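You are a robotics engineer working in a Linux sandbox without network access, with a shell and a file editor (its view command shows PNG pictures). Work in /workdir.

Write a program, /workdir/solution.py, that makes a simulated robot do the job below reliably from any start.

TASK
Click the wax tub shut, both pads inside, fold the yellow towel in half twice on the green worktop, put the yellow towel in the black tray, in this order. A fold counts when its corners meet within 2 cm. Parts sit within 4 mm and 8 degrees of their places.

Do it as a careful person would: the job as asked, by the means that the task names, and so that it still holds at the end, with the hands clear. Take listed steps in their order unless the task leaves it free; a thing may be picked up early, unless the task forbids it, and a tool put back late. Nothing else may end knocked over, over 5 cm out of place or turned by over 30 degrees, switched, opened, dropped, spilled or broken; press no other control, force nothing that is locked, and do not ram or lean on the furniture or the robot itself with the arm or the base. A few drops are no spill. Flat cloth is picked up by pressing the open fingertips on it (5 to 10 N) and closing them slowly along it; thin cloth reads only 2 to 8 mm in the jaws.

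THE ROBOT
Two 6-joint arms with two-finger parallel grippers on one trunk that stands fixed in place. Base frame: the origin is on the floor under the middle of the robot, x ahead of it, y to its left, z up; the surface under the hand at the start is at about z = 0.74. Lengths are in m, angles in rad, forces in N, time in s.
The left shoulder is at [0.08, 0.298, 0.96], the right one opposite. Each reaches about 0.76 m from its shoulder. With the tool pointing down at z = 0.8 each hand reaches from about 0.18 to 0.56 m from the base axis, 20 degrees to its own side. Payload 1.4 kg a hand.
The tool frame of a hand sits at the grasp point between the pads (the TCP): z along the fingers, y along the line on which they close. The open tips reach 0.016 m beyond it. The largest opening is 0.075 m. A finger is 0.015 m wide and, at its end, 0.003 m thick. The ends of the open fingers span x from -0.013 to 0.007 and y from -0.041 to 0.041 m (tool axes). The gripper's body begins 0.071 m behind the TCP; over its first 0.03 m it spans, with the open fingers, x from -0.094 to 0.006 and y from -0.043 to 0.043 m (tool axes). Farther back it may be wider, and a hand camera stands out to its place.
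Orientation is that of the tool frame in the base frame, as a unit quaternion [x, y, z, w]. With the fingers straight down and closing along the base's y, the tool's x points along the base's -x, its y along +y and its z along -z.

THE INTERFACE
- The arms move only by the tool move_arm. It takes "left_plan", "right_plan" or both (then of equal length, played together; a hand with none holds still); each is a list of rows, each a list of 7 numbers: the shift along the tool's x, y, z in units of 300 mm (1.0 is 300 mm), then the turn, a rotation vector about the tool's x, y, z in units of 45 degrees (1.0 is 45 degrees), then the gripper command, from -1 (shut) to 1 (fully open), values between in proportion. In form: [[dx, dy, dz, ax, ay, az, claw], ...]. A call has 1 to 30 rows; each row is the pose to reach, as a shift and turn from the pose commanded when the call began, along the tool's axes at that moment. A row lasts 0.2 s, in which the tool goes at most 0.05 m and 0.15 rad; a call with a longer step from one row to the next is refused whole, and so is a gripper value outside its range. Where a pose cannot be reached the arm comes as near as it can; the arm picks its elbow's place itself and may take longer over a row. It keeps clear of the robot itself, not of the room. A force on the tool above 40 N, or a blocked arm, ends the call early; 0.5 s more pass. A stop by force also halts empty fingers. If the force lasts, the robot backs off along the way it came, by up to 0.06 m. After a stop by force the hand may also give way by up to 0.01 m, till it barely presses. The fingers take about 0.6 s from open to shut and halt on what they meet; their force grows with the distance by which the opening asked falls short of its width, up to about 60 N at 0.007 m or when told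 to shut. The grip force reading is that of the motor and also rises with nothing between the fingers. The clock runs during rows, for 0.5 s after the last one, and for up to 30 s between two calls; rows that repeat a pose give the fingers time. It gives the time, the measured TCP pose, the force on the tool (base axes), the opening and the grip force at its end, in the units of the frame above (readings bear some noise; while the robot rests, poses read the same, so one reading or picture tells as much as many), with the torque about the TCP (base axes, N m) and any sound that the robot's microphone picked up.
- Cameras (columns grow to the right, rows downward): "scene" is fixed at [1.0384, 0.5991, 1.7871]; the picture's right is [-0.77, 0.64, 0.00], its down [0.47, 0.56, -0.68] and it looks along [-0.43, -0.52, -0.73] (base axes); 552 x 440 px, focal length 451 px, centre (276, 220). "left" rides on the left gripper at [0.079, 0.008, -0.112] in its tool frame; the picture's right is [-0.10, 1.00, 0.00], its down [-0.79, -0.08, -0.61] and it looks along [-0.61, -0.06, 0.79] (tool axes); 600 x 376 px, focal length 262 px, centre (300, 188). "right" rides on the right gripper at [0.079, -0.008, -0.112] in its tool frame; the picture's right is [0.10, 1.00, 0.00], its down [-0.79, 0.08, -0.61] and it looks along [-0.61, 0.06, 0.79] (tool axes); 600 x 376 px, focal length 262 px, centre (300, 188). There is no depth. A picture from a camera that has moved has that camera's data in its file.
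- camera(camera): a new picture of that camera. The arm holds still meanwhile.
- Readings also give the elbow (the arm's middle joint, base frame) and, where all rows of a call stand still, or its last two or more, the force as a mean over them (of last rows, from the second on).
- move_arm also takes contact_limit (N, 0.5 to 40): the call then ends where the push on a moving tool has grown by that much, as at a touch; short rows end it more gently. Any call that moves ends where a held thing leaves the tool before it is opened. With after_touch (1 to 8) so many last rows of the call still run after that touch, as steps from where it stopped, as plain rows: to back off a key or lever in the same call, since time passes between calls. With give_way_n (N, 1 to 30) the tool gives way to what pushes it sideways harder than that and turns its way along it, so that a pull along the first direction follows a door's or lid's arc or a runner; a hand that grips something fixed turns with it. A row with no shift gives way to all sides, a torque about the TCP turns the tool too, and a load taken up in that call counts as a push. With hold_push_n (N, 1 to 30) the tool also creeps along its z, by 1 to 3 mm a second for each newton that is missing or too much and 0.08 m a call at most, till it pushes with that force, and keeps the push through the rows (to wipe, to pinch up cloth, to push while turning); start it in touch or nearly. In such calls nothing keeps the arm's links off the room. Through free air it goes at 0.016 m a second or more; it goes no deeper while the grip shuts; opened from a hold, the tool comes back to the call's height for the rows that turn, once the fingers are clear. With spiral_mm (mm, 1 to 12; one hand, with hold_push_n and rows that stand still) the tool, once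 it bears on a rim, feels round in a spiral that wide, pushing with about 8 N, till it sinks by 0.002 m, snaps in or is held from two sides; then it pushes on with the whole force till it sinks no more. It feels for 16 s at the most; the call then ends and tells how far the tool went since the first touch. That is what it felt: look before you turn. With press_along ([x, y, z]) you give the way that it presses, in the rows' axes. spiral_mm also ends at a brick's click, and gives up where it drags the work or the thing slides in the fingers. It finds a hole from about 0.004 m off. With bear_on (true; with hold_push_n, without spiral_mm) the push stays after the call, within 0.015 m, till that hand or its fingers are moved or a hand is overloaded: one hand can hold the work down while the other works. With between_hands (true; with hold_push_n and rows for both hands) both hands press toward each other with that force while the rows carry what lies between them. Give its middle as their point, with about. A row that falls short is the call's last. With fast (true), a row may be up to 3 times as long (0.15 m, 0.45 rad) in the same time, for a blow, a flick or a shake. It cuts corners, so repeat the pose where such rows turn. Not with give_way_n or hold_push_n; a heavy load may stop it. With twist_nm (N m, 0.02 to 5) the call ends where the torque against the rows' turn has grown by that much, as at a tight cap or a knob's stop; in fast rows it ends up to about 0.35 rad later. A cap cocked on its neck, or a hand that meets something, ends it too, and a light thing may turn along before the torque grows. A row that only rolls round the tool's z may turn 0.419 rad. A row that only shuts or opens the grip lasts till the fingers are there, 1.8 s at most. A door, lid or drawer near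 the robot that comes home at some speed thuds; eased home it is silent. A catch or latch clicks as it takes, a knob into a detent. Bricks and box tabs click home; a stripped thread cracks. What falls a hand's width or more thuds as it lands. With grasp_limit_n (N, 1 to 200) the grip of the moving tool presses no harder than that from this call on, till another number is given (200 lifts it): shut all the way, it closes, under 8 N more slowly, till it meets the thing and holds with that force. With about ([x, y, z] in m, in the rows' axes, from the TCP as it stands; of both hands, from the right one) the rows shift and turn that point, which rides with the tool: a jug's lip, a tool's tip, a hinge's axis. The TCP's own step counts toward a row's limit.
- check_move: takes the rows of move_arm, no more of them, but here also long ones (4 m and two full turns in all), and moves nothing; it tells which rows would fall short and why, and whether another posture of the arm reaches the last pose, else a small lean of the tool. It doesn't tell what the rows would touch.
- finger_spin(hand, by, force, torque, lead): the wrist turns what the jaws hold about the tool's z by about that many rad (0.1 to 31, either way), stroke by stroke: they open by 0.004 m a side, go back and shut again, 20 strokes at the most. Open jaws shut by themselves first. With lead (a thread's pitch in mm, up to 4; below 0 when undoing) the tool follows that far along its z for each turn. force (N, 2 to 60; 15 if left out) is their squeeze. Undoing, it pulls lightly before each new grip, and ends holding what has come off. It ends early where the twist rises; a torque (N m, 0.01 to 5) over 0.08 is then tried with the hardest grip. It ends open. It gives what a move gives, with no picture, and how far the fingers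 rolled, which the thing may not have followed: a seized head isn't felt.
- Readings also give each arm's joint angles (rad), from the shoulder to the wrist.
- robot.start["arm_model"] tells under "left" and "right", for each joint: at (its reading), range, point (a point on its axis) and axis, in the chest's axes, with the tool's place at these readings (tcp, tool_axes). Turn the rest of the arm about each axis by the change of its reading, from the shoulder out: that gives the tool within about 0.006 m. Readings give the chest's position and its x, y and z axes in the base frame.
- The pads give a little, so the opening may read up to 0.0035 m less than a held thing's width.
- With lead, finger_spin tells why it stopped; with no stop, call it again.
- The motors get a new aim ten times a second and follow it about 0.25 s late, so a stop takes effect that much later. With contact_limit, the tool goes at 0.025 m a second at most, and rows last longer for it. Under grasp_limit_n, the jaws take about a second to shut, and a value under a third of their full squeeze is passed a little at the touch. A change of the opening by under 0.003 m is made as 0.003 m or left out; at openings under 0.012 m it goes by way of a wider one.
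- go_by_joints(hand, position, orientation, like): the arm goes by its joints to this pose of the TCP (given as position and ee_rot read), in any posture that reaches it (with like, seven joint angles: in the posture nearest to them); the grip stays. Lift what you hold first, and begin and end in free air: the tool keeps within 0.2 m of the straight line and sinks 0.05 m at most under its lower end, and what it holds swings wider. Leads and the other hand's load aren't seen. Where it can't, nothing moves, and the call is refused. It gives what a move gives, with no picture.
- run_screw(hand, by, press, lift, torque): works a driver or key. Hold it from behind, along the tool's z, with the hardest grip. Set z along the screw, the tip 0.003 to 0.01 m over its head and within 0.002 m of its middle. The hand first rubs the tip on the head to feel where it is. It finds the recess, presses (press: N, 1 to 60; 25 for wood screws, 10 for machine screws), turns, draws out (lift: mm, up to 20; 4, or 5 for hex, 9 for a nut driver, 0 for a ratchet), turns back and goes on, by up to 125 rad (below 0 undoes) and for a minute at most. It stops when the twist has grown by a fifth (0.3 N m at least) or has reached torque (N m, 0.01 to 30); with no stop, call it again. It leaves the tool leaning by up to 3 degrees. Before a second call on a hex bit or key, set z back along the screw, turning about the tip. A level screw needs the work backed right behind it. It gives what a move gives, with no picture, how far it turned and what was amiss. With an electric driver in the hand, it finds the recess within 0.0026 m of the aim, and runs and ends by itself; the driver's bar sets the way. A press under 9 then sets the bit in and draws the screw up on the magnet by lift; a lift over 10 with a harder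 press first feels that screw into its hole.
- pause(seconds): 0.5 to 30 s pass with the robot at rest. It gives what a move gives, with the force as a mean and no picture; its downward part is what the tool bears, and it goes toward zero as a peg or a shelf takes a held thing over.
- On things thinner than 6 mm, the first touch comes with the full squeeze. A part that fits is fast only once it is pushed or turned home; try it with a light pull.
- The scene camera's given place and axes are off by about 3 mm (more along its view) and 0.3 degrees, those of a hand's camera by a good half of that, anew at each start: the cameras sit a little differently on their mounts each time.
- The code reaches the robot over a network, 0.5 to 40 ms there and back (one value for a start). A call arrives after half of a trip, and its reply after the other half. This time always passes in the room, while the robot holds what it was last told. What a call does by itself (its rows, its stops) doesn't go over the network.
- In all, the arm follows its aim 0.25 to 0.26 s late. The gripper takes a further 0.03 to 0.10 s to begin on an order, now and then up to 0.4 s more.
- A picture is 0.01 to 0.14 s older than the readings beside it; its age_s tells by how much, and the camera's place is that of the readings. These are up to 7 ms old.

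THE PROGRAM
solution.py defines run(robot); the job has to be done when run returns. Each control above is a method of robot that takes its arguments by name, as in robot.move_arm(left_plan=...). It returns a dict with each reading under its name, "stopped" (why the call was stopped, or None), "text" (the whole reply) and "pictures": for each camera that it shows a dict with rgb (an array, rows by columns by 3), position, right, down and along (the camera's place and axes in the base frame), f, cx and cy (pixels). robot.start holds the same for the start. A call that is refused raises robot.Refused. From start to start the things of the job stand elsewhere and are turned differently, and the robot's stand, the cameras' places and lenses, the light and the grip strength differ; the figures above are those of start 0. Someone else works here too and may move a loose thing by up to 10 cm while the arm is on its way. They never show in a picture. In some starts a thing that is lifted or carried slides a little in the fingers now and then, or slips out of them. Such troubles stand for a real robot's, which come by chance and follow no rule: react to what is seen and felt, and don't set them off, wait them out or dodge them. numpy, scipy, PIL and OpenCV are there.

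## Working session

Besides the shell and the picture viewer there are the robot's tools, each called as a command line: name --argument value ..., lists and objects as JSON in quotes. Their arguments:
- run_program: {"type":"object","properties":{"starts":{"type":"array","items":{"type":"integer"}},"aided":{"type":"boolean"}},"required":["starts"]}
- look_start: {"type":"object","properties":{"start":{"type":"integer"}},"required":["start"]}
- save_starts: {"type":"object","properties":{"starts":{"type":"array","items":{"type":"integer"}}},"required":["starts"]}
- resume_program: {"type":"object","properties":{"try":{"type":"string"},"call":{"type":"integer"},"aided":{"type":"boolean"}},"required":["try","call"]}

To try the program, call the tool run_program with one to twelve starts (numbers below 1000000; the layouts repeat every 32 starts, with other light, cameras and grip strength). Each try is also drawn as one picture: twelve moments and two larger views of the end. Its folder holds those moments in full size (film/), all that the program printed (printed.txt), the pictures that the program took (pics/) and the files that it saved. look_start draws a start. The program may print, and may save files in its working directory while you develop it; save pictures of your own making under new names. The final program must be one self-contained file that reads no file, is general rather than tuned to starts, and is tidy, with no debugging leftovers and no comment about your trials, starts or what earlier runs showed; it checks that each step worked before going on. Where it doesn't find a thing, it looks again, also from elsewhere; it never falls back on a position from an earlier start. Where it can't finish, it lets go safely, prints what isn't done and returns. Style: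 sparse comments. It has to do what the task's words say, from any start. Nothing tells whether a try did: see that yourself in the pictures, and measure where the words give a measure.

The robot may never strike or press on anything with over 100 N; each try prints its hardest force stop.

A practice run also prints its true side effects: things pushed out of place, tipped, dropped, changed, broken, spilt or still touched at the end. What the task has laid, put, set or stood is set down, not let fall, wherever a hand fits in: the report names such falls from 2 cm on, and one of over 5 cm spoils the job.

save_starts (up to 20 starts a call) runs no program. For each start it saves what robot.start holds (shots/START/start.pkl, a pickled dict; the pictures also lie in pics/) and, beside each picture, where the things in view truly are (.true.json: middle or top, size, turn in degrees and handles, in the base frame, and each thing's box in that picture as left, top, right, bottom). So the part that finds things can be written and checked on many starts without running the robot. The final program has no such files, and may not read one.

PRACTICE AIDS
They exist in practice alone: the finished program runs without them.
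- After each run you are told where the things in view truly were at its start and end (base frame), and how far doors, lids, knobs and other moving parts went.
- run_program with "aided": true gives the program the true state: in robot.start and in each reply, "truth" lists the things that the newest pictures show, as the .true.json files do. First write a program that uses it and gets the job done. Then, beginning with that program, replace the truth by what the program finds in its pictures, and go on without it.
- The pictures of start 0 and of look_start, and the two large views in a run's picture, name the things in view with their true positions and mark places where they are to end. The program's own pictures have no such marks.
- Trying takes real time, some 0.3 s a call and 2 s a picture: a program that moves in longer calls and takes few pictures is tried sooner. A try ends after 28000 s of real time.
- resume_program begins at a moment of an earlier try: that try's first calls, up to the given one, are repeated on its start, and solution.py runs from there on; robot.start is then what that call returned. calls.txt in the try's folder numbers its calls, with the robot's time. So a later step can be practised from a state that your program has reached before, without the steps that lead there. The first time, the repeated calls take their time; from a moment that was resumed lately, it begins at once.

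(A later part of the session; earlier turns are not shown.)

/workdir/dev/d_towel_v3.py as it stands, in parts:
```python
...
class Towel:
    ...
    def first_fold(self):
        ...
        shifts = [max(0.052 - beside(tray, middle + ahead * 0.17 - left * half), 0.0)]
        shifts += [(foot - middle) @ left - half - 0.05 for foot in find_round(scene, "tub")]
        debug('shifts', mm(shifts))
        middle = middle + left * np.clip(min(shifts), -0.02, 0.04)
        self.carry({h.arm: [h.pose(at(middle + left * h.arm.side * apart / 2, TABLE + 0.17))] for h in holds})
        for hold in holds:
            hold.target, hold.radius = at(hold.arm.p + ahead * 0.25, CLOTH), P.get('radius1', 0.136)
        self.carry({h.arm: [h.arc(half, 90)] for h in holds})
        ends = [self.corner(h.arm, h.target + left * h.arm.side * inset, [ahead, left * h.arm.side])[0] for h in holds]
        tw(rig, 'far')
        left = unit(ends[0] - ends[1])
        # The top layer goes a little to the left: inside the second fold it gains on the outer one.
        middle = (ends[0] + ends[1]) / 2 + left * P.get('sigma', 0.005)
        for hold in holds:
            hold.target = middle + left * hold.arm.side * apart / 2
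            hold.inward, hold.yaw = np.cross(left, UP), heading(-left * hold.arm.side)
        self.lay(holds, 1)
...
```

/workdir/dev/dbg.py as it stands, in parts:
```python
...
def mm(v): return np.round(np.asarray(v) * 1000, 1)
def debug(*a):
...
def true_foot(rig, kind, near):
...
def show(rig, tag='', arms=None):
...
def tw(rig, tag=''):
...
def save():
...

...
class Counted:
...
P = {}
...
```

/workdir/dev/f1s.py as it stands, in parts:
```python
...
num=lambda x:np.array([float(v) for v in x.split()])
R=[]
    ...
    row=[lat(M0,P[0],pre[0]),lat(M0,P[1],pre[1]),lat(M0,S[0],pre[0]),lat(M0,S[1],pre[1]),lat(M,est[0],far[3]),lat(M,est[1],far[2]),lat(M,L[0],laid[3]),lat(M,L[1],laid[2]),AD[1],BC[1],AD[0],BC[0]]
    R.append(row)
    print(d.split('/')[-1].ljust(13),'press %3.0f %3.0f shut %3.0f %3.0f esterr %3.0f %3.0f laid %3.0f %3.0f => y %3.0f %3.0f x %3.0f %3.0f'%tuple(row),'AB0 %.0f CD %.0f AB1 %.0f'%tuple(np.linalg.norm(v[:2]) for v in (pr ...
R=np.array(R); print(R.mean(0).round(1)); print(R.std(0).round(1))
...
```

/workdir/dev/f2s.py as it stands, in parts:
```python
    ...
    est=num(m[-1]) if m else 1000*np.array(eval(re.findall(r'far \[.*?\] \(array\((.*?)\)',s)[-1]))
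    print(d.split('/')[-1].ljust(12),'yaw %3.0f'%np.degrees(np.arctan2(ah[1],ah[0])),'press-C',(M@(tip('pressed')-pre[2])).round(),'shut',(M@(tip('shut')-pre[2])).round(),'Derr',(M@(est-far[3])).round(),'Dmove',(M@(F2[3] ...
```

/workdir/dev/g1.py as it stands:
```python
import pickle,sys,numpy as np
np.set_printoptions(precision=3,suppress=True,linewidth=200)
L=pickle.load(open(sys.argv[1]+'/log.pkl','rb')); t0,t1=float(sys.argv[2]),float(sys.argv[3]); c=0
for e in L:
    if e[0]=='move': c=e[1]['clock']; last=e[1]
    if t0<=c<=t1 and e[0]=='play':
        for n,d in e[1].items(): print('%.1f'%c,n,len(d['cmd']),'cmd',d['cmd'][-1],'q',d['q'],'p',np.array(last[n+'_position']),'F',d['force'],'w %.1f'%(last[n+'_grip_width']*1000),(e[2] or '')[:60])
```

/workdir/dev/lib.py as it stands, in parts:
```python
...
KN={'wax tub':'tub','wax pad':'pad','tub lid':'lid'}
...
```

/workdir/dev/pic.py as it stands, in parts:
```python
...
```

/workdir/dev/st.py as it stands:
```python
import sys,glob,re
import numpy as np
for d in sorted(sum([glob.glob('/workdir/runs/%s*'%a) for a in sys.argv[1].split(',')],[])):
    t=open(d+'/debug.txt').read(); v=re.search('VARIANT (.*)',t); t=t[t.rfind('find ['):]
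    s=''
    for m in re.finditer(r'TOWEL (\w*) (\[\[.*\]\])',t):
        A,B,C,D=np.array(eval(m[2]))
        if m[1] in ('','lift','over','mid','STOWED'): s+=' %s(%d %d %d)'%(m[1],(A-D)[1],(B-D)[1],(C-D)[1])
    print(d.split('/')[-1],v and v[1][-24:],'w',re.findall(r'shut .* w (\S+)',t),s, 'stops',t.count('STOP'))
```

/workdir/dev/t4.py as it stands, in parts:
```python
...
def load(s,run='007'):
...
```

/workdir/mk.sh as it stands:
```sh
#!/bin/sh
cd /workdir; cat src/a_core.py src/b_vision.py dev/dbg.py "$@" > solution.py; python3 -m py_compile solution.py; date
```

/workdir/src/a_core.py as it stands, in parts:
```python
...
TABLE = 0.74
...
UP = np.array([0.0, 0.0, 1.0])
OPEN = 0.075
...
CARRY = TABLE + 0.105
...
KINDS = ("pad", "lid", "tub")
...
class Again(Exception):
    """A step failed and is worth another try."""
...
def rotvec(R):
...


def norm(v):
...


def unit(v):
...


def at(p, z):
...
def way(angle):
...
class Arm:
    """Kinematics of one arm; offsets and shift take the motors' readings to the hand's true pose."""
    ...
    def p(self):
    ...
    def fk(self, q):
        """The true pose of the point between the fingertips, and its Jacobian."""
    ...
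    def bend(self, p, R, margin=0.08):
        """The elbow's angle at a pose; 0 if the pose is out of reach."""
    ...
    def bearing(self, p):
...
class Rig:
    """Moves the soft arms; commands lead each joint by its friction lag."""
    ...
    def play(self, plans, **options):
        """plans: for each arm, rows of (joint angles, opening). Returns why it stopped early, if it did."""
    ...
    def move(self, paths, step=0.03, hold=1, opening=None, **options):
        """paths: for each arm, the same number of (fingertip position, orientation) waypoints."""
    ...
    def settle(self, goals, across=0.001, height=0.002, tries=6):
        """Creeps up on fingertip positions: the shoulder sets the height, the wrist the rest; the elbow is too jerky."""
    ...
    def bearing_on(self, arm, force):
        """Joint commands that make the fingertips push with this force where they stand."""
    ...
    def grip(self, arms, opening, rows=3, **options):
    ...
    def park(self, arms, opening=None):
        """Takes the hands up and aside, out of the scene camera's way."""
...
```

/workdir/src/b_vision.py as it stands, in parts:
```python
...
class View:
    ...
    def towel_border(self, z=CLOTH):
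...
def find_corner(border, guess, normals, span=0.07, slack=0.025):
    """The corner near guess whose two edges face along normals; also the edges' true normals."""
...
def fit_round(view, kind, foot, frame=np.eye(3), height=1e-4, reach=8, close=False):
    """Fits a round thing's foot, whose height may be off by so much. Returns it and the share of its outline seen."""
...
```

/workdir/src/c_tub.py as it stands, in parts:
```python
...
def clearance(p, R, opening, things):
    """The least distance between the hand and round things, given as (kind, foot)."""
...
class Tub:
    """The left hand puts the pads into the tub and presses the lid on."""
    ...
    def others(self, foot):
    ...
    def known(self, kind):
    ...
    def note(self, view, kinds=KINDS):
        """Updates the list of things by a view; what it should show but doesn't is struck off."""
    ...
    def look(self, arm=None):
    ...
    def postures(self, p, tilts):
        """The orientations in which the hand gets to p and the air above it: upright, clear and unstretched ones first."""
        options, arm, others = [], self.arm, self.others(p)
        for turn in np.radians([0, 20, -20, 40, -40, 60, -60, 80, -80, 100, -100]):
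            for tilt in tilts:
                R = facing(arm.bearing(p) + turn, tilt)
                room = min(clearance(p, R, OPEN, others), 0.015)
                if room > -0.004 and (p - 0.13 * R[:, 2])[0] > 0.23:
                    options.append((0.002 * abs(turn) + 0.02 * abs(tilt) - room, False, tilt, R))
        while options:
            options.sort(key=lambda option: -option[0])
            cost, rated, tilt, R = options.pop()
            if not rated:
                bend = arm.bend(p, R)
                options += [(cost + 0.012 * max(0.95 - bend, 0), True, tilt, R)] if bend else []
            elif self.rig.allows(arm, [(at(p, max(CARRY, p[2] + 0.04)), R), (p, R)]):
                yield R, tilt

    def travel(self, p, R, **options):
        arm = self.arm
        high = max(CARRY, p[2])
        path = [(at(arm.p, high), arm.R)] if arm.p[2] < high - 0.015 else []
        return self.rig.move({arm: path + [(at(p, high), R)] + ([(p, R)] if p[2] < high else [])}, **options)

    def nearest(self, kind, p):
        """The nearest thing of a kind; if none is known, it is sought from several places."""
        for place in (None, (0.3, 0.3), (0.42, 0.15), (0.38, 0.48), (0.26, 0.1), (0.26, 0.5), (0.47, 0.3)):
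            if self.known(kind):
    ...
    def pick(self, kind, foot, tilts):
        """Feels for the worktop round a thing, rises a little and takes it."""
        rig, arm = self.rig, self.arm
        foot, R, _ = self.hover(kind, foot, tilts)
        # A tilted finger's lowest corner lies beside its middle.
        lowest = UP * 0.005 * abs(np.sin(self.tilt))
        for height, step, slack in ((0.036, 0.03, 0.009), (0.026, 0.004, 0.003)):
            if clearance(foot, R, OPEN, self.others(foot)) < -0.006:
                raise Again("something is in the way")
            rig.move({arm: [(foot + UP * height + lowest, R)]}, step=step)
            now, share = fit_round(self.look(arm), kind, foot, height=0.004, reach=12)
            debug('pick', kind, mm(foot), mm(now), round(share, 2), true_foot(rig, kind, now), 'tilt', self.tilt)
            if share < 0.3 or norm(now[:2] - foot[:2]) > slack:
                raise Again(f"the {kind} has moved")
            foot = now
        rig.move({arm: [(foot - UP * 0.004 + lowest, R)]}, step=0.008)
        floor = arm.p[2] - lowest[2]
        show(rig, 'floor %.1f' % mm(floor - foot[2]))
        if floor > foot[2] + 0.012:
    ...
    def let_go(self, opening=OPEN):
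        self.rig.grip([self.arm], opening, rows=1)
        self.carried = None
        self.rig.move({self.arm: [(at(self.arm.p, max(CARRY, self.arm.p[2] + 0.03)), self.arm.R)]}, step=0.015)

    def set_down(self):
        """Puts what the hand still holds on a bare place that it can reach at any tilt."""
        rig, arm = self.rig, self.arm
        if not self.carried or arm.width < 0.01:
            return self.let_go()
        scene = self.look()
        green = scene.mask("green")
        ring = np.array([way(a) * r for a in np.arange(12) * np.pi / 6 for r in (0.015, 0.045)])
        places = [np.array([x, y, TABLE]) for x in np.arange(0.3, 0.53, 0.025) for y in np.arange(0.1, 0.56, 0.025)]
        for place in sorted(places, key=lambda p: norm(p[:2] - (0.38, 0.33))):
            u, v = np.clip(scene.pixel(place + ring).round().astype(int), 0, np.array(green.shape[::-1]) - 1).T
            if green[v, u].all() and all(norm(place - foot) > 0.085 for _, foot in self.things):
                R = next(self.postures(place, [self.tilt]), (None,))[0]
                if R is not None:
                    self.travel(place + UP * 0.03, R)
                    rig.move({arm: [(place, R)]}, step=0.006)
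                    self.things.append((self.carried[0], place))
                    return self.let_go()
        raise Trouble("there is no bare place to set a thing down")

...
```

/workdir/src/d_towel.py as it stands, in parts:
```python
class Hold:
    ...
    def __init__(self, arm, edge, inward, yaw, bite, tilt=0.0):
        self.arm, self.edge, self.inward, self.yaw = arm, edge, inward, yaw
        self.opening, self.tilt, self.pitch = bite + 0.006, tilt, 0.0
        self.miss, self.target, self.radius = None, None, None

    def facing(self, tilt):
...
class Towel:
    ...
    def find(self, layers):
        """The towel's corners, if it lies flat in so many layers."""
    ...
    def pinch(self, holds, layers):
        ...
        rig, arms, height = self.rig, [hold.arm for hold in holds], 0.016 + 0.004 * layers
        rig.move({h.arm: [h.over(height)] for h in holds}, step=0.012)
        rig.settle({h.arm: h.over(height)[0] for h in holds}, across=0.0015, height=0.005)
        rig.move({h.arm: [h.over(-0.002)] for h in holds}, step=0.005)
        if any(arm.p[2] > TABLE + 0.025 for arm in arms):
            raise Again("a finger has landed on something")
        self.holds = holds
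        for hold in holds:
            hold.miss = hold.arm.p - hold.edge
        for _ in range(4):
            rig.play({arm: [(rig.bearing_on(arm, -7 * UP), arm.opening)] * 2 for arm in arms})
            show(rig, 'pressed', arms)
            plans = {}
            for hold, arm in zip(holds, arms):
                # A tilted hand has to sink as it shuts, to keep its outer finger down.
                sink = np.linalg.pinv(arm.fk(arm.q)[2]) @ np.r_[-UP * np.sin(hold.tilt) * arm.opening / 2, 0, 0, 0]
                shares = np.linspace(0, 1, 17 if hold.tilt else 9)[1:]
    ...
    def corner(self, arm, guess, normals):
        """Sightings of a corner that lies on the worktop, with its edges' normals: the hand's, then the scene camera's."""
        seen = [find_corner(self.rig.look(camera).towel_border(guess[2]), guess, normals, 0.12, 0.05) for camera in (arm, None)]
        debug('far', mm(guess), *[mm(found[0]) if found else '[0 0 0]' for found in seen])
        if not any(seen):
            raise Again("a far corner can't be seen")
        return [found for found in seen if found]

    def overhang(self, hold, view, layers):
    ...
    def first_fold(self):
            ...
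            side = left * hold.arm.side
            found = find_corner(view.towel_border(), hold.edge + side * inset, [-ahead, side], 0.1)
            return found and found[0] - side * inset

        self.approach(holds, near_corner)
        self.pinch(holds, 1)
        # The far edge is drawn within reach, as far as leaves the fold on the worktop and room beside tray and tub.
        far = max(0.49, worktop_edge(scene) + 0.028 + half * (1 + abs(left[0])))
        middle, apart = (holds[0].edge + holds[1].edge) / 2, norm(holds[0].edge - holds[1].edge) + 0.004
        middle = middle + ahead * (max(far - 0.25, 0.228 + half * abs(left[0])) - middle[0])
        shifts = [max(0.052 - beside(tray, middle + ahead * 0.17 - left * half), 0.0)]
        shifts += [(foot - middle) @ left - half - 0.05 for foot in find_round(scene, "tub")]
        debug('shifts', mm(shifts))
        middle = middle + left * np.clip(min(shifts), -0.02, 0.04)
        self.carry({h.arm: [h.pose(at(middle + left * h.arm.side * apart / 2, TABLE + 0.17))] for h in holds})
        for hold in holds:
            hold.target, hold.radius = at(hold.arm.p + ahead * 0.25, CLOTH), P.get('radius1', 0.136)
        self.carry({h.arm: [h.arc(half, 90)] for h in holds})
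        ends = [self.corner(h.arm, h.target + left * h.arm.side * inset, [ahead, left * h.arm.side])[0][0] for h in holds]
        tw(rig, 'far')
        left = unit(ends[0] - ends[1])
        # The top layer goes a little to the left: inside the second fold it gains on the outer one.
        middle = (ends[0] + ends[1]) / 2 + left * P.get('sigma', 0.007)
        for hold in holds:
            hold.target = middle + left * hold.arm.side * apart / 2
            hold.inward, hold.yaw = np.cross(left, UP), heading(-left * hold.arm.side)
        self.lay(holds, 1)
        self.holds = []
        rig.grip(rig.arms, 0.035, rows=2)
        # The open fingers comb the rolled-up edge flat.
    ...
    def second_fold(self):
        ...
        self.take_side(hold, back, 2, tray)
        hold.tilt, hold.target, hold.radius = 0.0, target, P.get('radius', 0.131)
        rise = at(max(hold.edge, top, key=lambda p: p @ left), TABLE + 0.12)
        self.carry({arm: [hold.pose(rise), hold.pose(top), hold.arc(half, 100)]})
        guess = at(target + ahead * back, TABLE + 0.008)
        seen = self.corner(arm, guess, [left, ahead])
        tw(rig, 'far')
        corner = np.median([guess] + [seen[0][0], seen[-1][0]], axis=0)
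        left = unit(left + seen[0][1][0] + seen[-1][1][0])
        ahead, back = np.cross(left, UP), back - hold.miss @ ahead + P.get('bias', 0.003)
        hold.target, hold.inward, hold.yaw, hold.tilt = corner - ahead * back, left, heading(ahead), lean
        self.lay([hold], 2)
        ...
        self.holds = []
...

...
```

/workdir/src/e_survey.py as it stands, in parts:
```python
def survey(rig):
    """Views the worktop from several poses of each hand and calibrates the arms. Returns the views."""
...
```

View /workdir/dev/v.png

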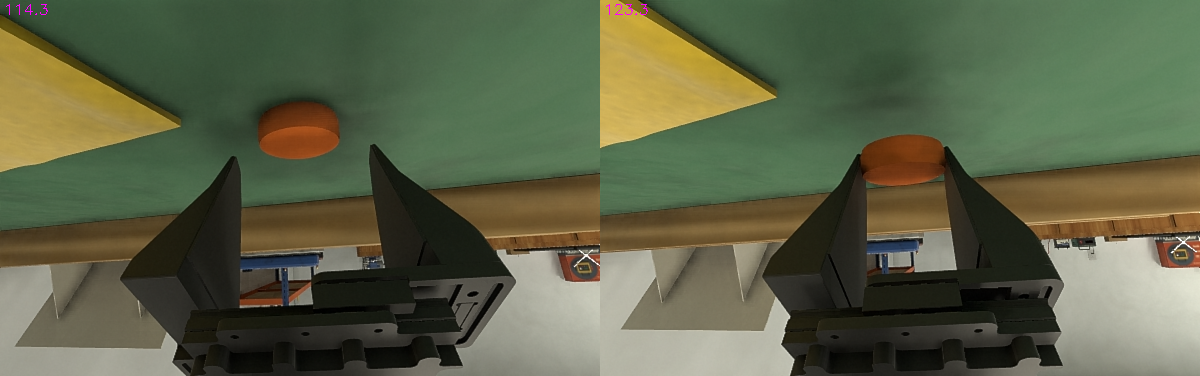

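```bash
cd /workdir && python3 - <<'E'
s=open('dev/f2s.py').read()
s=s.replace("    print(d.split","    m=re.findall(r'far \\[(.*?)\\] \\[(.*?)\\] \\[(.*?)\\]',s)\n    E=[(M@(num(x)-far[3])).round() for x in m[-1]] if m else ''\n    print(d.split").replace("'Derr',(M@(est-far[3])).round(),'Dmove',(M@(F2[3]-far[3])).round()","'Derr',*E")
open('dev/f2s.py','w').write(s)
s=open('dev/f1s.py').read()
s=s.replace("    R.append(row)\n","    R.append(row); m=re.findall(r' far \\[.*?\\] \\[.*?\\] \\[(.*?)\\]',s)[-2:]\n").replace("'AB0 %.0f CD %.0f AB1 %.0f'%tuple(np.linalg.norm(v[:2]) for v in (pre[0]-pre[1],F1[2]-F1[3],F1[0]-F1[1]))","[round(lat(M,num(x),f)) for x,f in zip(m,(far[3],far[2]))]")
open('dev/f1s.py','w').write(s)
E
python3 dev/f2s.py 036; python3 dev/f1s.py 036; python3 dev/st.py 036 | cut -c1-12,16-
```

```text
036_start129 yaw  10 press-C [-90.  20.] shut [-89.  31.] Derr [-7. -8.] [-7.  3.] [3. 1.] laid-D [-98. -47.] => B [-17.   4.] C [-14. -11.]
036_start130 yaw   6 press-C [-93.  21.] shut [-94.  28.] Derr [-10.   1.] [-6.  2.] [-1. -1.] laid-D [-98. -52.] => B [-16.  12.] C [-10.   1.]
036_start131 yaw  11 press-C [-84.  17.] shut [-88.  26.] Derr [-5.  1.] [2. 4.] [8. 5.] laid-D [-86. -50.] => B [-8.  3.] C [ -7. -11.]
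036_start132 yaw   7 press-C [-83.  23.] shut [-88.  32.] Derr [-5. -7.] [ 5. -2.] [2. 5.] laid-D [-84. -45.] => B [-8. 11.] C [ -2. -10.]
036_start133 yaw   9 press-C [-89.  22.] shut [-89.  31.] Derr [-7. -0.] [3. 5.] [8. 5.] laid-D [-85. -44.] => B [-1.  1.] C [ -0. -13.]
036_start134 yaw   8 press-C [-82.  20.] shut [-83.  25.] Derr [-11.  -3.] [-2.  5.] [4. 7.] laid-D [-93. -43.] => B [-5.  5.] C [-13.  -7.]
036_start135 yaw   9 press-C [-79.  18.] shut [-83.  26.] Derr [-10.  -2.] [-3.  7.] [1. 7.] laid-D [-92. -41.] => B [-14.   6.] C [-16.  -1.]
036_start136 yaw   6 press-C [-82.  23.] shut [-83.  30.] Derr [-8. 10.] [0. 6.] [10.  1.] laid-D [-88. -62.] => B [-11.   5.] C [-11.  -5.]
036_start137 yaw   8 press-C [-90.  21.] shut [-89.  32.] Derr [-10.  -3.] [-1.  4.] [-1.  4.] laid-D [-92. -46.] => B [-7.  4.] C [ -3. -15.]
036_start138 yaw   2 press-C [-85.  21.] shut [-86.  30.] Derr [-17.  14.] [-5.  8.] [2. 3.] laid-D [-102.  -57.] => B [-17.   9.] C [-21.  -0.]
036_start139 yaw   8 press-C [-79.  20.] shut [-84.  29.] Derr [-7.  6.] [3. 7.] [ 4. 11.] laid-D [-92. -46.] => B [-8.  6.] C [-16.  -4.]
036_start129  press -12  14 shut -12  14 esterr  -3  -1 laid -15  28 => y  -1  14 x -10   2 [0, -1]
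036_start130  press -17  11 shut -18  11 esterr  -4  -7 laid -16  22 => y  -0   9 x  -9  -6 [-2, -3]
036_start131  press -14  14 shut -14  13 esterr  -2  -1 laid -14  26 => y   1  10 x  -4  -1 [0, -1]
036_start132  press -15  25 shut -15  25 esterr  -2  -4 laid -17  27 => y  -1   4 x   1  -5 [0, -4]
036_start133  press -12  15 shut -11  16 esterr  -1   2 laid -12  29 => y   5  12 x  -5   2 [1, 1]
036_start134  press -15  14 shut -13  12 esterr  -1   0 laid -12  28 => y   6  15 x  -5   9 [1, -1]
036_start135  press -16  16 shut -16  15 esterr   1   3 laid -12  28 => y   4  13 x  -8   3 [1, 1]
036_start136  press -14  15 shut -14  14 esterr  -1   0 laid -13  24 => y   3  12 x  -7   2 [0, -1]
036_start137  press -15  10 shut -15  11 esterr  -2  -4 laid -15  25 => y   2   9 x  -9  -2 [0, -1]
036_start138  press -16  11 shut -15  11 esterr  -1  -4 laid -12  24 => y   4  12 x  -9   4 [0, -1]
036_start139  press -17  15 shut -16  14 esterr   2   3 laid -11  34 => y   6  15 x  -1   9 [4, 3]
[-14.9  14.5 -14.5  14.3  -1.2  -1.3 -13.5  27.    2.6  11.2  -6.1   1.7]
[1.6 3.6 1.9 3.8 1.4 3.2 2.  3.1 2.6 3.1 3.4 4.7]
[-0.58  0.02  0.97  0.3 ] 1.1217829196280482 2.585753960172691
036_start128 w []  stops 0
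036_start129 w ['13.3']  (-2 1 -13) lift(-2 2 -11) over(1 4 -9) mid(0 2 -11) STOWED(1 3 -12) stops 2
036_start130 w ['13.3']  (-1 10 0) lift(-1 9 0) over(1 14 2) mid(1 13 0) STOWED(1 12 -2) stops 0
036_start131 w ['11.0']  (1 1 -12) lift(1 1 -11) over(2 7 -8) mid(2 7 -8) STOWED(1 6 -10) stops 0
036_start132 w ['13.3']  (-3 10 -10) lift(-3 9 -7) over(-15 5 -15) mid(-14 5 -13) STOWED(-14 5 -15) stops 0
036_start133 w ['14.2']  (4 1 -13) lift(4 1 -13) over(-2 -5 -18) mid(-1 -5 -19) STOWED(-2 -5 -20) stops 1
036_start134draw': 1} w ['12.5']  (4 4 -9) lift(4 4 -8) over(5 7 -5) mid(5 6 -7) STOWED(5 7 -9) stops 0
036_start135 w ['11.4']  (2 4 -4) lift(3 5 -3) over(6 12 1) mid(5 11 -1) STOWED(5 11 -2) stops 1
036_start136 w ['12.3']  (2 4 -6) lift(2 4 -5) over(5 11 -4) mid(6 11 -4) STOWED(6 11 -6) stops 0
036_start137 w ['14.0']  (1 3 -15) lift(1 3 -14) over(3 7 -12) mid(2 6 -15) STOWED(2 6 -15) stops 0
036_start138 w ['11.9']  (5 8 -1) lift(4 8 0) over(8 16 5) mid(7 15 2) STOWED(8 15 0) stops 0
036_start139 w ['11.3']  (6 5 -6) lift(6 6 -4) over(7 11 -2) mid(6 10 -4) STOWED(6 10 -5) stops 0
```

```bash
cd /workdir && cat > dev/f2t.py <<'E'
import sys,glob,re
import numpy as np
np.set_printoptions(precision=1,suppress=True)
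num=lambda x:np.array([float(v) for v in x.split()]); R=[]
for d in sorted(sum([glob.glob('/workdir/runs/%s_*'%a) for a in sys.argv[1].split(',')],[])):
    t=open(d+'/debug.txt').read(); i=t.rfind('TOWEL FOLD1'); j=t.rfind('TOWEL FOLD2')
    if j<0: continue
    g=lambda tag,s:[np.array(eval(m),float) for m in re.findall(r'TOWEL %s (\[\[.*\]\])'%tag,s)]
    s=t[i:t.find('\n',j)]
    pre=g('',s)[-1]; F2=g('FOLD2',s)[0]; far=g('far',s)[-1]; laid=g('laid',s)[-1]
    def ax(P):
        left=(P[3]-P[2])*[1,1,0]; left/=np.linalg.norm(left); return np.cross(left,[0,0,1])
    ah=ax(pre)
    tip=lambda tag:num(re.findall(tag+r' \| r tip \[(.*?)\]',s)[-1])
    edge=num(re.findall(r'approach right \[.*?\] \[(.*?)\]',s)[-1]); edge0=num(re.findall(r'approach right \[(.*?)\]',s)[-2])
    E=[num(x) for x in re.findall(r'far \[(.*?)\] \[(.*?)\] \[(.*?)\]',s)[-1]]
    miss=(tip('pressed')-edge)@ah; rimerr=(edge-pre[2])@ah+82; sceneerr=(edge0-pre[2])@ah+82
    corner=np.median(E,0); follow=(tip('laid')-corner)@ah+82-miss+float(sys.argv[2])
    BC=(pre[1]-pre[2])@ah
    row=[rimerr,sceneerr,miss,*[(e-far[3])@ah for e in E],follow,BC,(far[0]-far[3])@ah,(F2[2]-F2[3])@ah]
    R.append(row); print(d.split('/')[-1],'rimerr %3.0f scene %3.0f miss %3.0f | D guess %3.0f hand %3.0f scene %3.0f follow %3.0f | B-C %3.0f A-D %3.0f => C %3.0f'%tuple(row))
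R=np.array(R); print(R.mean(0),R.std(0))
E
python3 dev/f2t.py 036 3
```

```text
036_start129 rimerr  -2 scene   3 miss  -6 | D guess  -7 hand  -7 scene   3 follow  -2 | B-C   2 A-D -10 => C -14
036_start130 rimerr  -7 scene  -2 miss  -5 | D guess -10 hand  -6 scene  -1 follow  -3 | B-C  -6 A-D  -9 => C -10
036_start131 rimerr   0 scene   9 miss  -3 | D guess  -5 hand   2 scene   8 follow  -0 | B-C  -1 A-D  -4 => C  -7
036_start132 rimerr  -1 scene   2 miss   0 | D guess  -5 hand   5 scene   2 follow  -1 | B-C  -5 A-D  -0 => C  -2
036_start133 rimerr  -3 scene   6 miss  -4 | D guess  -7 hand   3 scene   8 follow   1 | B-C   2 A-D  -4 => C  -0
036_start134 rimerr   4 scene   2 miss  -4 | D guess -11 hand  -2 scene   4 follow  -3 | B-C   9 A-D  -4 => C -13
036_start135 rimerr   5 scene   2 miss  -2 | D guess -10 hand  -3 scene   1 follow  -2 | B-C   3 A-D  -8 => C -16
036_start136 rimerr   3 scene   9 miss  -3 | D guess  -8 hand   0 scene  10 follow  -0 | B-C   2 A-D  -7 => C -11
036_start137 rimerr  -4 scene  -2 miss  -4 | D guess -10 hand  -1 scene  -1 follow  -1 | B-C  -2 A-D  -8 => C  -3
036_start138 rimerr   2 scene  -1 miss  -6 | D guess -17 hand  -5 scene   2 follow  -7 | B-C   4 A-D  -8 => C -21
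036_start139 rimerr   8 scene   6 miss  -5 | D guess  -7 hand   3 scene   4 follow  -6 | B-C   9 A-D  -1 => C -16
[  0.6   3.2  -3.7  -8.8  -1.    3.6  -2.1   1.7  -5.8 -10.3] [4.2 3.8 1.7 3.1 3.6 3.5 2.2 4.7 3.1 6.3]
```

```bash
cd /workdir && cat > dev/f1t.py <<'E'
import sys,glob,re
import numpy as np
np.set_printoptions(precision=1,suppress=True)
num=lambda x:np.array([float(v) for v in x.split()])
R=[]
for d in sorted(sum([glob.glob('/workdir/runs/%s_*'%a) for a in sys.argv[1].split(',')],[])):
    t=open(d+'/debug.txt').read(); j=t.find('TOWEL FOLD1')
    if j<0: continue
    s=t[:t.find('\n',j)]
    g=lambda tag:[np.array(eval(m),float) for m in re.findall(r'TOWEL %s (\[\[.*\]\])'%tag,s)]
    F1=g('FOLD1')[0]; pre=g('')[-1]; far=g('far')[-1]; laid=g('laid')[-1]
    def ax(P):
        left=(P[3]-P[2])*[1,1,0]; return left/np.linalg.norm(left)
    l0,l=ax(pre),ax(F1)
    tips=lambda tag:np.array([num(x) for x in re.findall(tag+r' \| l tip \[(.*?)\].*r tip \[(.*?)\]',s)[-1]])
    m=re.findall(r' far \[.*?\] \[(.*?)\] \[(.*?)\]',s)[-2:]
    hand=np.array([num(x[0]) for x in m]); scene=np.array([num(x[1]) for x in m])
    sc=np.c_[np.array(eval(re.findall(r'find (\[\[.*\]\])',s)[-1])),np.zeros(4)]
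    edges=np.array([num(x) for x in re.findall(r'approach \w+ \[.*?\] \[(.*?)\]',s)[-2:]])
    P=tips('pressed').mean(0); L=tips('laid').mean(0)
    sh=(F1[:2].mean(0)-F1[2:].mean(0))@l
    row=[(P-edges.mean(0))@l0,(P-sc[:2].mean(0))@l0,(P-pre[:2].mean(0))@l0,(L-hand.mean(0))@l,(L-scene.mean(0))@l,(L-laid[2:].mean(0))@l,sh]
    R.append(row); print(d.split('/')[-1],'press: hand %4.1f scene %4.1f true %4.1f | laid: hand %4.1f scene %4.1f true %4.1f => %4.1f'%tuple(row),((sc[:2]-pre[:2])@l0),((edges-pre[:2])@l0))
R=np.array(R); print(R.mean(0),R.std(0))
for k in range(3):
  for j in range(3):
    e=R[:,6]-R[:,3+j]+R[:,k]; e2=R[:,6]-R[:,3+j]+.5*R[:,k]; print(k,j,'%.1f %.1f | %.1f %.1f'%(e.mean(),e.std(),e2.mean(),e2.std()))
E
python3 dev/f1t.py 036
```

```text
036_start129 press: hand  1.1 scene  1.0 true  1.0 | laid: hand  8.6 scene  7.4 true  6.8 =>  6.3 [ 0.  -0.1] [-15.3  15.1]
036_start130 press: hand  1.0 scene -0.4 true -3.4 | laid: hand  8.8 scene  5.9 true  2.7 =>  4.3 [-3.1 -2.9] [-18.2   9.4]
036_start131 press: hand  1.8 scene  1.5 true -0.4 | laid: hand  7.4 scene  6.2 true  6.1 =>  5.6 [-2.2 -1.6] [-16.4  12.1]
036_start132 press: hand  7.2 scene  2.2 true  4.9 | laid: hand  8.0 scene  7.4 true  5.1 =>  1.2 [ 8.5 -3.3] [-15.8  11.2]
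036_start133 press: hand  1.4 scene -0.5 true  1.7 | laid: hand  8.1 scene  7.3 true  8.4 =>  8.4 [1.8 2.5] [-15.9  16.5]
036_start134 press: hand  0.4 scene  0.4 true -0.7 | laid: hand  8.7 scene  8.1 true  8.1 => 10.3 [-1.1 -1. ] [-16.4  14.4]
036_start135 press: hand -0.7 scene -6.3 true -0.2 | laid: hand  6.8 scene  7.2 true  8.4 =>  8.5 [10.6  1.5] [-14.8  15.8]
036_start136 press: hand  1.0 scene  1.5 true  0.4 | laid: hand  6.3 scene  6.3 true  5.7 =>  7.3 [-0.5 -1.6] [-15.5  14.2]
036_start137 press: hand  0.6 scene -1.7 true -2.5 | laid: hand  8.2 scene  5.5 true  5.2 =>  5.8 [-2.4  0.7] [-17.7  11.5]
036_start138 press: hand -1.2 scene -1.9 true -2.1 | laid: hand  8.6 scene  6.5 true  6.0 =>  8.1 [ 0.3 -0.7] [-14.2  12.4]
036_start139 press: hand  0.1 scene -1.2 true -0.9 | laid: hand  9.0 scene  8.4 true 11.8 => 10.5 [-1.4  2. ] [-18.7  16.6]
[ 1.1 -0.5 -0.2  8.   6.9  6.7  6.9] [2.1 2.3 2.2 0.8 0.9 2.2 2.6]
0 0 0.1 1.8 | -0.5 2.0
0 1 1.2 1.0 | 0.6 1.4
0 2 1.3 1.3 | 0.8 1.1
1 0 -1.6 2.6 | -1.3 2.3
1 1 -0.5 2.3 | -0.2 2.0
1 2 -0.3 2.4 | -0.1 1.8
2 0 -1.3 2.9 | -1.2 2.6
2 1 -0.2 2.1 | -0.1 1.9
2 2 -0.0 1.4 | 0.1 1.1
```

```bash
cd /workdir && python3 - <<'E'
def edit(path,pairs):
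    s=open(path).read()
    for a,b in pairs:
        assert s.count(a)==1,(a,s.count(a))
        s=s.replace(a,b)
    open(path,'w').write(s)
open('dev/ed.py','w').write('''def edit(path,pairs):
    s=open(path).read()
    for a,b in pairs:
        assert s.count(a)==1,(a,s.count(a))
        s=s.replace(a,b)
    open(path,'w').write(s)
''')
edit('src/d_towel.py',[
('''        """Sightings of a corner that lies on the worktop, with its edges' normals: the hand's, then the scene camera's."""
        seen = [find_corner(self.rig.look(camera).towel_border(guess[2]), guess, normals, 0.12, 0.05) for camera in (arm, None)]
        debug('far', mm(guess), *[mm(found[0]) if found else '[0 0 0]' for found in seen])
        if not any(seen):
            raise Again("a far corner can't be seen")
        return [found for found in seen if found]
''','''        """A corner that lies on the worktop and its edges' normals, as the scene camera or else the hand sees them."""
        seen = [find_corner(self.rig.look(camera).towel_border(guess[2]), guess, normals, 0.12, 0.05) for camera in (arm, None)]; debug('far', mm(guess), *[mm(found[0]) if found else '[0 0 0]' for found in seen])
        for camera in (None, arm):
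            found = find_corner(self.rig.look(camera).towel_border(guess[2]), guess, normals, 0.12, 0.05)
            if found:
                return found
        raise Again("a far corner can't be seen")
'''),
('''[ahead, left * h.arm.side])[0][0] for h in holds]''','''[ahead, left * h.arm.side])[0] for h in holds]'''),
('''        guess = at(target + ahead * back, TABLE + 0.008)
        seen = self.corner(arm, guess, [left, ahead])
        tw(rig, 'far')
        corner = np.median([guess] + [seen[0][0], seen[-1][0]], axis=0)
        left = unit(left + seen[0][1][0] + seen[-1][1][0])
        ahead, back = np.cross(left, UP), back - hold.miss @ ahead + P.get('bias', 0.003)
''','''        corner, normals = self.corner(arm, at(target + ahead * back, TABLE + 0.008), [left, ahead])
        tw(rig, 'far')
        back += np.clip((corners[2] - hold.grip) @ ahead - back, -0.02, 0.02)
        left = unit(left + normals[0])
        ahead = np.cross(left, UP)
'''),
('''        self.miss, self.target, self.radius = None, None, None''','''        self.grip, self.target, self.radius = None, None, None'''),
('''            hold.miss = hold.arm.p - hold.edge''','''            hold.grip = hold.arm.p'''),
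('''        middle, apart = (holds[0].edge + holds[1].edge) / 2, norm(holds[0].edge - holds[1].edge) + 0.004
''','''        middle, apart = (holds[0].edge + holds[1].edge) / 2, (holds[0].grip - holds[1].grip) @ left + 0.004
        miss = ((holds[0].grip + holds[1].grip) / 2 - middle) @ left
'''),
("left * P.get('sigma', 0.007)","left * (P.get('sigma', 0.008) + miss)"),
("P.get('radius1', 0.136)","P.get('radius1', 0.135)"),
("P.get('radius', 0.131)","P.get('radius', 0.128)"),
])
edit('src/c_tub.py',[
('''                    options.append((0.002 * abs(turn) + 0.02 * abs(tilt) - room, False, tilt, R))''',
'''                    options.append((0.002 * abs(turn) + 0.0005 * norm(rotvec(arm.R.T @ R)) + 0.02 * abs(tilt) - room, False, tilt, R))'''),
('''        path = [(at(arm.p, high), arm.R)] if arm.p[2] < high - 0.015 else []
''','''        path = [(at(arm.p, high), arm.R)] if arm.p[2] < high - 0.015 else []
        if norm(rotvec(arm.R.T @ R)) > 2.3:
            # The short way round might lead past the wrist's stop.
            midway = at(arm.p + p + 0.3 * (arm.base - p), 2 * high) / 2
            path.append((midway, facing(arm.bearing(midway), self.tilt)))
'''),
('''        for height, step, slack in ((0.036, 0.03, 0.009), (0.026, 0.004, 0.003)):
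            if clearance(foot, R, OPEN, self.others(foot)) < -0.006:
                raise Again("something is in the way")
            rig.move({arm: [(foot + UP * height + lowest, R)]}, step=step)
''','''        for height, step, slack in ((0.036, 0.03, 0.02), (0.026, 0.004, 0.005)):
            if clearance(foot, R, OPEN, self.others(foot)) < -0.006:
                raise Again("something is in the way")
            rig.move({arm: [(foot + UP * height + lowest, R)]}, step=step)
'''),
('''        self.rig.grip([self.arm], opening, rows=1)
        self.carried = None
        self.rig.move({self.arm: [(at(self.arm.p, max(CARRY, self.arm.p[2] + 0.03)), self.arm.R)]}, step=0.015)
''','''        arm = self.arm
        self.rig.grip([arm], opening, rows=1)
        self.carried = None
        if arm.p[2] < CARRY:
            self.rig.move({arm: [(at(arm.p, max(CARRY, arm.p[2] + 0.03)), arm.R)]}, step=0.015)
'''),
('''                    rig.move({arm: [(place, R)]}, step=0.006)
''','''                    rig.move({arm: [(place - UP * ((R @ self.carried[1])[2] + 0.002), R)]}, step=0.006)
'''),
])
E
grep -h -A3 "pick" runs/036*/debug.txt | grep " pick " | python3 -c "
import sys,re,numpy as np
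D=[np.linalg.norm(np.subtract(*[[float(x) for x in m.split()[:2]] for m in re.findall(r'\[(.*?)\]',l)[:2]])) for l in sys.stdin]
print(np.sort(D).round(1)[-25:])"; grep -h "AGAIN\|STOP" runs/036*/debug.txt | cut -c8-90 | sort | uniq -c; grep -v TEXT runs/036_start134/debug.txt | sed -n '/draw /,+3p' | cut -c1-160
```

```text
[ 1.5  1.5  1.5  1.5  1.6  1.6  1.6  1.7  1.7  1.9  1.9  2.   2.   2.1
  2.2  2.2  2.3  2.5  2.6  2.7  2.8  6.9  9.4 11.5 12.7]
      2 AGAIN a place is out of reach
      1 AGAIN the lid doesn't snap on
      1 AGAIN the lid needs another grip
      1 AGAIN the pad had to be drawn nearer
      4 AGAIN the pad has moved
      1 AGAIN the pad has slipped
      5 AGAIN the pad needs another grip
      1 STOP stopped in row 1 (left hand): the force on the tool passed its limit at 43 N (
      2 STOP stopped in row 10 (right hand): the held thing left the tool; the commanded po
      1 STOP stopped in row 11 (right hand): the held thing left the tool; the commanded po
      1 STOP stopped in row 2 (left hand): the force on the tool passed its limit at 40 N (
      1 STOP stopped in row 3 (right hand): the held thing left the tool; the commanded pos
      3 STOP stopped in row 4 (right hand): the held thing left the tool; the commanded pos
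      2 STOP stopped in row 5 (right hand): the held thing left the tool; the commanded pos
      1 STOP stopped in row 7 (left hand): the held thing left the tool; the commanded pose
  55.1 draw [683.3 272.5 740. ] [687.1 274.7 740. ] 0.7195545141096762 TRUE [691. 274. 740.] tilt 0
  62.5 AGAIN the pad had to be drawn nearer
  68.3 inspect [390.4 367.6 738.1] 0.99 TRUE [393. 368. 740.] tilt 0 49.0 0.95 [[0.74, 0.756, 0], [0.769, 0.785, 0]]
  75.4 pick pad [690.  277.2 740.1] [696.7 275.4 738.2] 0.89 TRUE [695. 274. 740.] tilt 0 tilt 0.7853981633974483
```

```bash
cd /workdir && python3 dev/g1.py runs/036_start134 52 64 | cut -c1-230; python3 dev/pic.py 036_start134 left 55.1,62.5
```

```text
55.1 left 14 cmd [-0.067  0.691  1.638  0.287  1.499  1.547] q [-0.073  0.673  1.634  0.292  1.487  1.534] p [0.59  0.281 0.843] F [0.2  0.06 1.5 ] w 0.0 
56.8 left 5 cmd [-0.045  1.134  1.065  0.412  1.512  1.565] q [-0.047  1.114  1.085  0.402  1.504  1.557] p [0.674 0.274 0.777] F [-6.7 -0.1  0.7] w 0.0 
61.1 left 19 cmd [-0.09   0.857  1.674  0.025  1.479  1.521] q [-0.086  0.884  1.665  0.042  1.489  1.529] p [0.595 0.288 0.755] F [ 4.   0.1 -1.7] w 0.0 
62.5 left 4 cmd [-0.081  0.695  1.613  0.241  1.488  1.532] q [-0.083  0.716  1.632  0.223  1.489  1.529] p [0.599 0.287 0.83 ] F [-0.4  0.  -2.2] w 0.0 
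63.5 left 2 cmd [-0.083  0.716  1.632  0.223  1.489  1.529] q [-0.084  0.716  1.632  0.227  1.489  1.529] p [0.598 0.288 0.83 ] F [1.4 0.1 0.6] w 75.0 
```

View /workdir/dev/v.png

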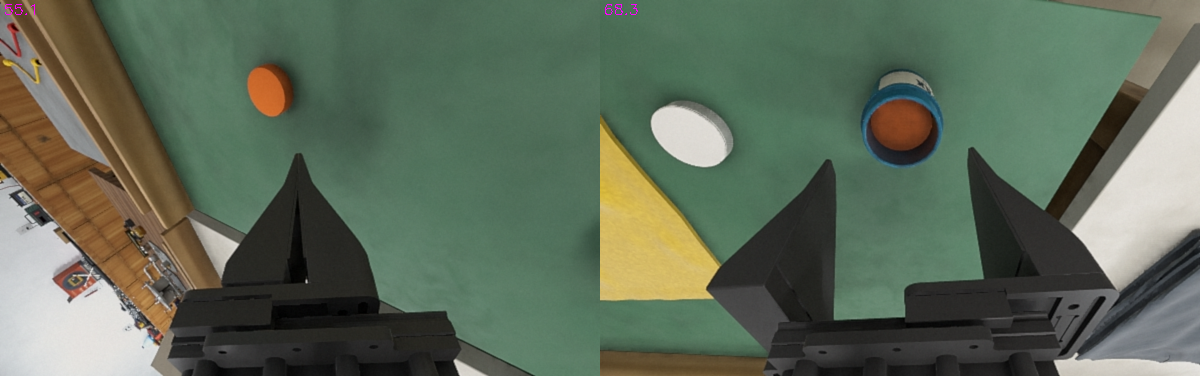

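```bash
cd /workdir && cat > dev/h1.py <<'E'

def run(robot):
    rig = Rig(Counted(robot)); tub = Tub(rig); arm = rig.left
    views = survey(rig); rig.park([rig.right])
    for view in views:
        if view.arm is not rig.right: tub.note(view, KINDS[::-1])
    for force, tilt, off in ((4, 0.8, 0.0), (10, 0.8, 0.0), (10, 0.8, 0.01), (5, 0.6, 0.008)):
        foot = max(tub.known('pad'), key=lambda p: p[0])
        b = arm.bearing(foot); R = facing(b + 1.57, tilt, b); shift = -way(b) * 0.03
        tub.travel(at(foot + shift * 2, CARRY), R, opening=0.0, hold=2)
        now, share = fit_round(tub.look(arm), 'pad', foot, reach=14)
        p = now + way(b) * off + UP * 0.016
        debug('TRY', force, tilt, off, mm(now), true_foot(rig, 'pad', now))
        rig.move({arm: [(p + UP * 0.03, R)]}); rig.move({arm: [(p + UP * 0.012, R)]}, step=0.006); rig.settle({arm: p + UP * 0.012}, across=0.002, height=0.004); show(rig, 'above')
        rig.move({arm: [(p - UP * 0.003, R)]}, step=0.005); show(rig, 'touch'); rig.look(arm); debug(true_foot(rig, 'pad', now))
        rig.play({arm: [(rig.bearing_on(arm, -force * UP), 0.0)] * 2}); show(rig, 'pressed'); rig.look(arm); debug(true_foot(rig, 'pad', now))
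        depth = (arm.fk(arm.sent)[0] - arm.p)[2]; debug('depth', mm(depth))
        p = arm.p + UP * depth * 0.5
        for k in (1, 2, 3):
            rig.move({arm: [(p + shift * k / 3, R)]}, step=0.003, hold=0); show(rig, 'drag'); rig.look(arm); debug(true_foot(rig, 'pad', now))
        rig.move({arm: [(arm.p + UP * 0.06, R)]}); tub.look(arm)
    save()
E
./mk.sh src/c_tub.py src/d_towel.py src/e_survey.py dev/h1.py
```

```text
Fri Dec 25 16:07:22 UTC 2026
```

run_program --starts '[134]' --aided true

```text
start 134: the program ran to its end; ended at 94 s after 88 calls; force stops 0; side effects: none; picture: runs/037_start134/film.png
truly, at the start (base frame, m): wax tub middle [0.393, 0.368, 0.772], turned -162.0 degrees; wax pad middle [0.691, 0.274, 0.748], turned 167.0 degrees; wax pad middle [0.41, 0.271, 0.748], turned 81.0 degrees; tub lid middle [0.443, 0.183, 0.747], turned 58.0 degrees; yellow towel middle [0.58, -0.044, 0.744], its own corners [[0.381, 0.1, 0.744], [0.426, -0.241, 0.743], [0.781, -0.197, 0.745], [0.731, 0.156, 0.744]], 98% lying open; green worktop top [0.652, -0.05, 0.74], turned -90.0 degrees; black tray top [0.51, -0.4, 0.744], turned -90.0 degrees
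truly, at the end (base frame, m): wax tub middle [0.393, 0.368, 0.772], turned -162.0 degrees; wax pad middle [0.678, 0.275, 0.748], turned 167.0 degrees; wax pad middle [0.41, 0.271, 0.748], turned 81.0 degrees; tub lid middle [0.443, 0.183, 0.747], turned 58.0 degrees; yellow towel middle [0.58, -0.044, 0.744], its own corners [[0.381, 0.1, 0.744], [0.426, -0.241, 0.743], [0.781, -0.197, 0.745], [0.731, 0.156, 0.744]], 98% lying open; green worktop top [0.652, -0.05, 0.74], turned -90.0 degrees; black tray top [0.51, -0.4, 0.744], turned -90.0 degrees; black tray middle [0.51, -0.4, 0.76], turned -90.0 degrees
```

```bash
cd /workdir && cat runs/037*/debug.txt | cut -c1-130 | tr '\n' '~' | sed 's/~ *[0-9.]* TRUE/ TRUE/g' | tr '~' '\n'
```

```text
   9.7 calibrated [17, 14] [array([ 0.4,  0.8, -0.2, -3.4,  0.9, -3.3]), array([ 0.5,  0.1,  0.4,  2.7,  0.8, -0.9])]
  17.5 TRY 4 0.8 0.0 [687.8 274.7 740. ] TRUE [691. 274. 740.] tilt 0
  23.4 above | l tip [688.4 274.6 769.9] F [-1.  -0.1  1.5] w 0.0 g 45
  24.9 touch | l tip [689.  274.  755.1] F [-5.8 -0.7  3.5] w 0.0 g 44 TRUE [692. 274. 740.] tilt 0
  26.1 pressed | l tip [689.6 274.  754.3] F [1.  0.7 4.8] w 0.0 g 44 TRUE [692. 274. 740.] tilt 0
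  26.1 depth -51.3
  28.7 drag | l tip [697.  272.8 754.4] F [0.  0.3 5.1] w 0.0 g 44 TRUE [692. 274. 740.] tilt 0
  32.0 drag | l tip [684.5 273.1 753.6] F [ 5.  -0.7  1.6] w 0.0 g 44 TRUE [691. 274. 740.] tilt 0
  35.1 drag | l tip [674.  274.9 753.6] F [ 3.9  0.  -0.1] w 0.0 g 45 TRUE [691. 274. 740.] tilt 0
  38.3 TRY 10 0.8 0.0 [686.8 273.3 739.9] TRUE [691. 274. 740.] tilt 0
  43.8 above | l tip [686.4 273.4 768.3] F [ 1.6  0.4 -2.1] w 0.0 g 45
  45.6 touch | l tip [688.7 273.5 755. ] F [-5.6 -0.4  3. ] w 0.0 g 44 TRUE [692. 274. 740.] tilt 0
  47.5 STOP stopped in row 4 (left hand): the arm was blocked; the commanded pose is now the measured one
  47.5 TEXT ['stops so far: 1']
  47.5 pressed | l tip [696.4 273.9 755.5] F [ 0.5 -0.2  1. ] w 0.0 g 44 TRUE [692. 274. 740.] tilt 0
  47.5 depth -1.2
  48.9 TEXT ['stops so far: 1']
  48.9 drag | l tip [686.9 273.2 754.5] F [ 1.1  0.1 -1.5] w 0.0 g 44 TRUE [691. 273. 740.] tilt 0
  50.3 TEXT ['stops so far: 1']
  50.3 drag | l tip [675.3 274.9 754.6] F [ 4.   0.2 -2.1] w 0.0 g 45 TRUE [689. 274. 740.] tilt 0
  51.6 TEXT ['stops so far: 1']
  51.6 drag | l tip [664.9 274.  754.5] F [ 5.4  0.6 -1. ] w 0.0 g 44 TRUE [683. 274. 737.] tilt 26
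  53.0 TEXT ['stops so far: 1']
  54.8 TEXT ['stops so far: 1']
  54.8 TRY 10 0.8 0.01 [683.6 273.8 739.9] TRUE [688. 274. 740.] tilt 0
  56.5 TEXT ['stops so far: 1']
  57.6 TEXT ['stops so far: 1']
  59.0 TEXT ['stops so far: 1']
  60.5 TEXT ['stops so far: 1']
  62.1 TEXT ['stops so far: 1']
  62.1 above | l tip [694.1 273.1 769.9] F [1.  0.6 0.7] w 0.0 g 44
  63.6 TEXT ['stops so far: 1']
  63.6 touch | l tip [694.1 273.1 755.1] F [-4.6 -0.1  2.6] w 0.0 g 45 TRUE [689. 274. 740.] tilt 0
  65.5 STOP stopped in row 4 (left hand): the arm was blocked (hand on something outside); the commanded pose is now the measured 
  65.5 TEXT ['stops so far: 2']
  65.5 pressed | l tip [698.8 273.4 754.9] F [ 0.8 -0.3  1.4] w 0.0 g 44 TRUE [689. 274. 740.] tilt 0
  65.5 depth -1.1
  66.9 TEXT ['stops so far: 2']
  66.9 drag | l tip [688.4 272.9 754.9] F [ 4.5  0.9 -1.6] w 0.0 g 45 TRUE [689. 274. 740.] tilt 0
  68.3 TEXT ['stops so far: 2']
  68.3 drag | l tip [678.1 273.6 754.6] F [ 4.7  0.4 -1.1] w 0.0 g 45 TRUE [687. 274. 740.] tilt 0
  69.8 TEXT ['stops so far: 2']
  69.8 drag | l tip [669.3 274.3 755.1] F [ 4.6 -0.7 -1.8] w 0.0 g 44 TRUE [686. 274. 740.] tilt 0
  71.1 TEXT ['stops so far: 2']
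  72.7 TEXT ['stops so far: 2']
  72.7 TRY 5 0.6 0.008 [679.6 270.7 739.9] TRUE [686. 274. 740.] tilt 0
  74.5 TEXT ['stops so far: 2']
  75.9 TEXT ['stops so far: 2']
  77.3 TEXT ['stops so far: 2']
  78.9 TEXT ['stops so far: 2']
  80.5 TEXT ['stops so far: 2']
  80.5 above | l tip [688.4 270.8 770.4] F [ 1.3 -0.9  0.6] w 0.0 g 44
  82.0 TEXT ['stops so far: 2']
  82.0 touch | l tip [687.6 272.2 754.8] F [-4.3 -0.3  2.8] w 0.0 g 45 TRUE [689. 274. 740.] tilt 0
  83.3 TEXT ['stops so far: 2']
  83.3 pressed | l tip [686.1 271.9 751.3] F [-1.7 -0.1 10.2] w 0.0 g 44 TRUE [689. 274. 740.] tilt 0
  83.3 depth -53.3
  86.1 TEXT ['stops so far: 2']
  86.1 drag | l tip [693.2 268.  751.3] F [-2.7  0.3  7.8] w 0.0 g 45 TRUE [696. 273. 740.] tilt 0
  89.5 TEXT ['stops so far: 2']
  89.5 drag | l tip [686.4 271.1 753.3] F [ 5.9 -0.3  1.1] w 0.0 g 44 TRUE [690. 274. 740.] tilt 0
  92.9 TEXT ['stops so far: 2']
  92.9 drag | l tip [675.4 271.5 753.4] F [ 4.8 -0.3  0.8] w 0.0 g 45 TRUE [682. 275. 740.] tilt 0
  94.3 TEXT ['stops so far: 2']
```

```bash
cd /workdir && cat > dev/h2.py <<'E'
exec(open('/workdir/dev/lib.py').read())
S=pickle.load(open(sorted(glob.glob('/workdir/shots/*/start.pkl'))[0],'rb')); a=Arm('left',S); print(a.base,a.low,a.high)
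for tilt in (35,40,45,48):
    out=[]
    for z in (.745,.78,.81,.845):
        r=.5
        while a.bend(at(a.base,z)+way(0)*r,facing(0,np.radians(tilt))): r+=.002
        out.append(round(r,3))
    print(tilt,out)
P=[]
for f in glob.glob('/workdir/shots/*/pics/*scene*.true.json'):
    T=json.load(open(f)); T=T if isinstance(T,list) else T.get('things',T)
    for t in T:
        if t['name'] in KN: P.append((norm(np.array(t['centre'][:2])-a.base[:2]),t['name'],t['centre'][:2]))
P.sort(); print(len(P),[(round(p[0],3),p[1][4:]) for p in P[:8]],[(round(p[0],3),p[1][4:]) for p in P[-14:]])
E
python3 dev/h2.py
```

```text
[0.1 0.3 0. ] [-2.6 -1.5  0.4 -1.5  0.  -2.1] [3.  2.1 3.1 1.5 3.1 2.1]
35 [0.644, 0.64, 0.636, 0.628]
40 [0.664, 0.662, 0.658, 0.652]
45 [0.682, 0.682, 0.678, 0.674]
48 [0.694, 0.694, 0.69, 0.686]
128 [(0.15, 'lid'), (0.161, 'lid'), (0.181, 'pad'), (0.207, 'pad'), (0.213, 'tub'), (0.22, 'pad'), (0.222, 'lid'), (0.238, 'lid')] [(0.505, 'pad'), (0.521, 'lid'), (0.532, 'pad'), (0.549, 'pad'), (0.549, 'pad'), (0.556, 'tub'), (0.56, 'pad'), (0.561, 'pad'), (0.564, 'pad'), (0.572, 'pad'), (0.578, 'pad'), (0.585, 'pad'), (0.602, 'pad'), (0.632, 'pad')]
```

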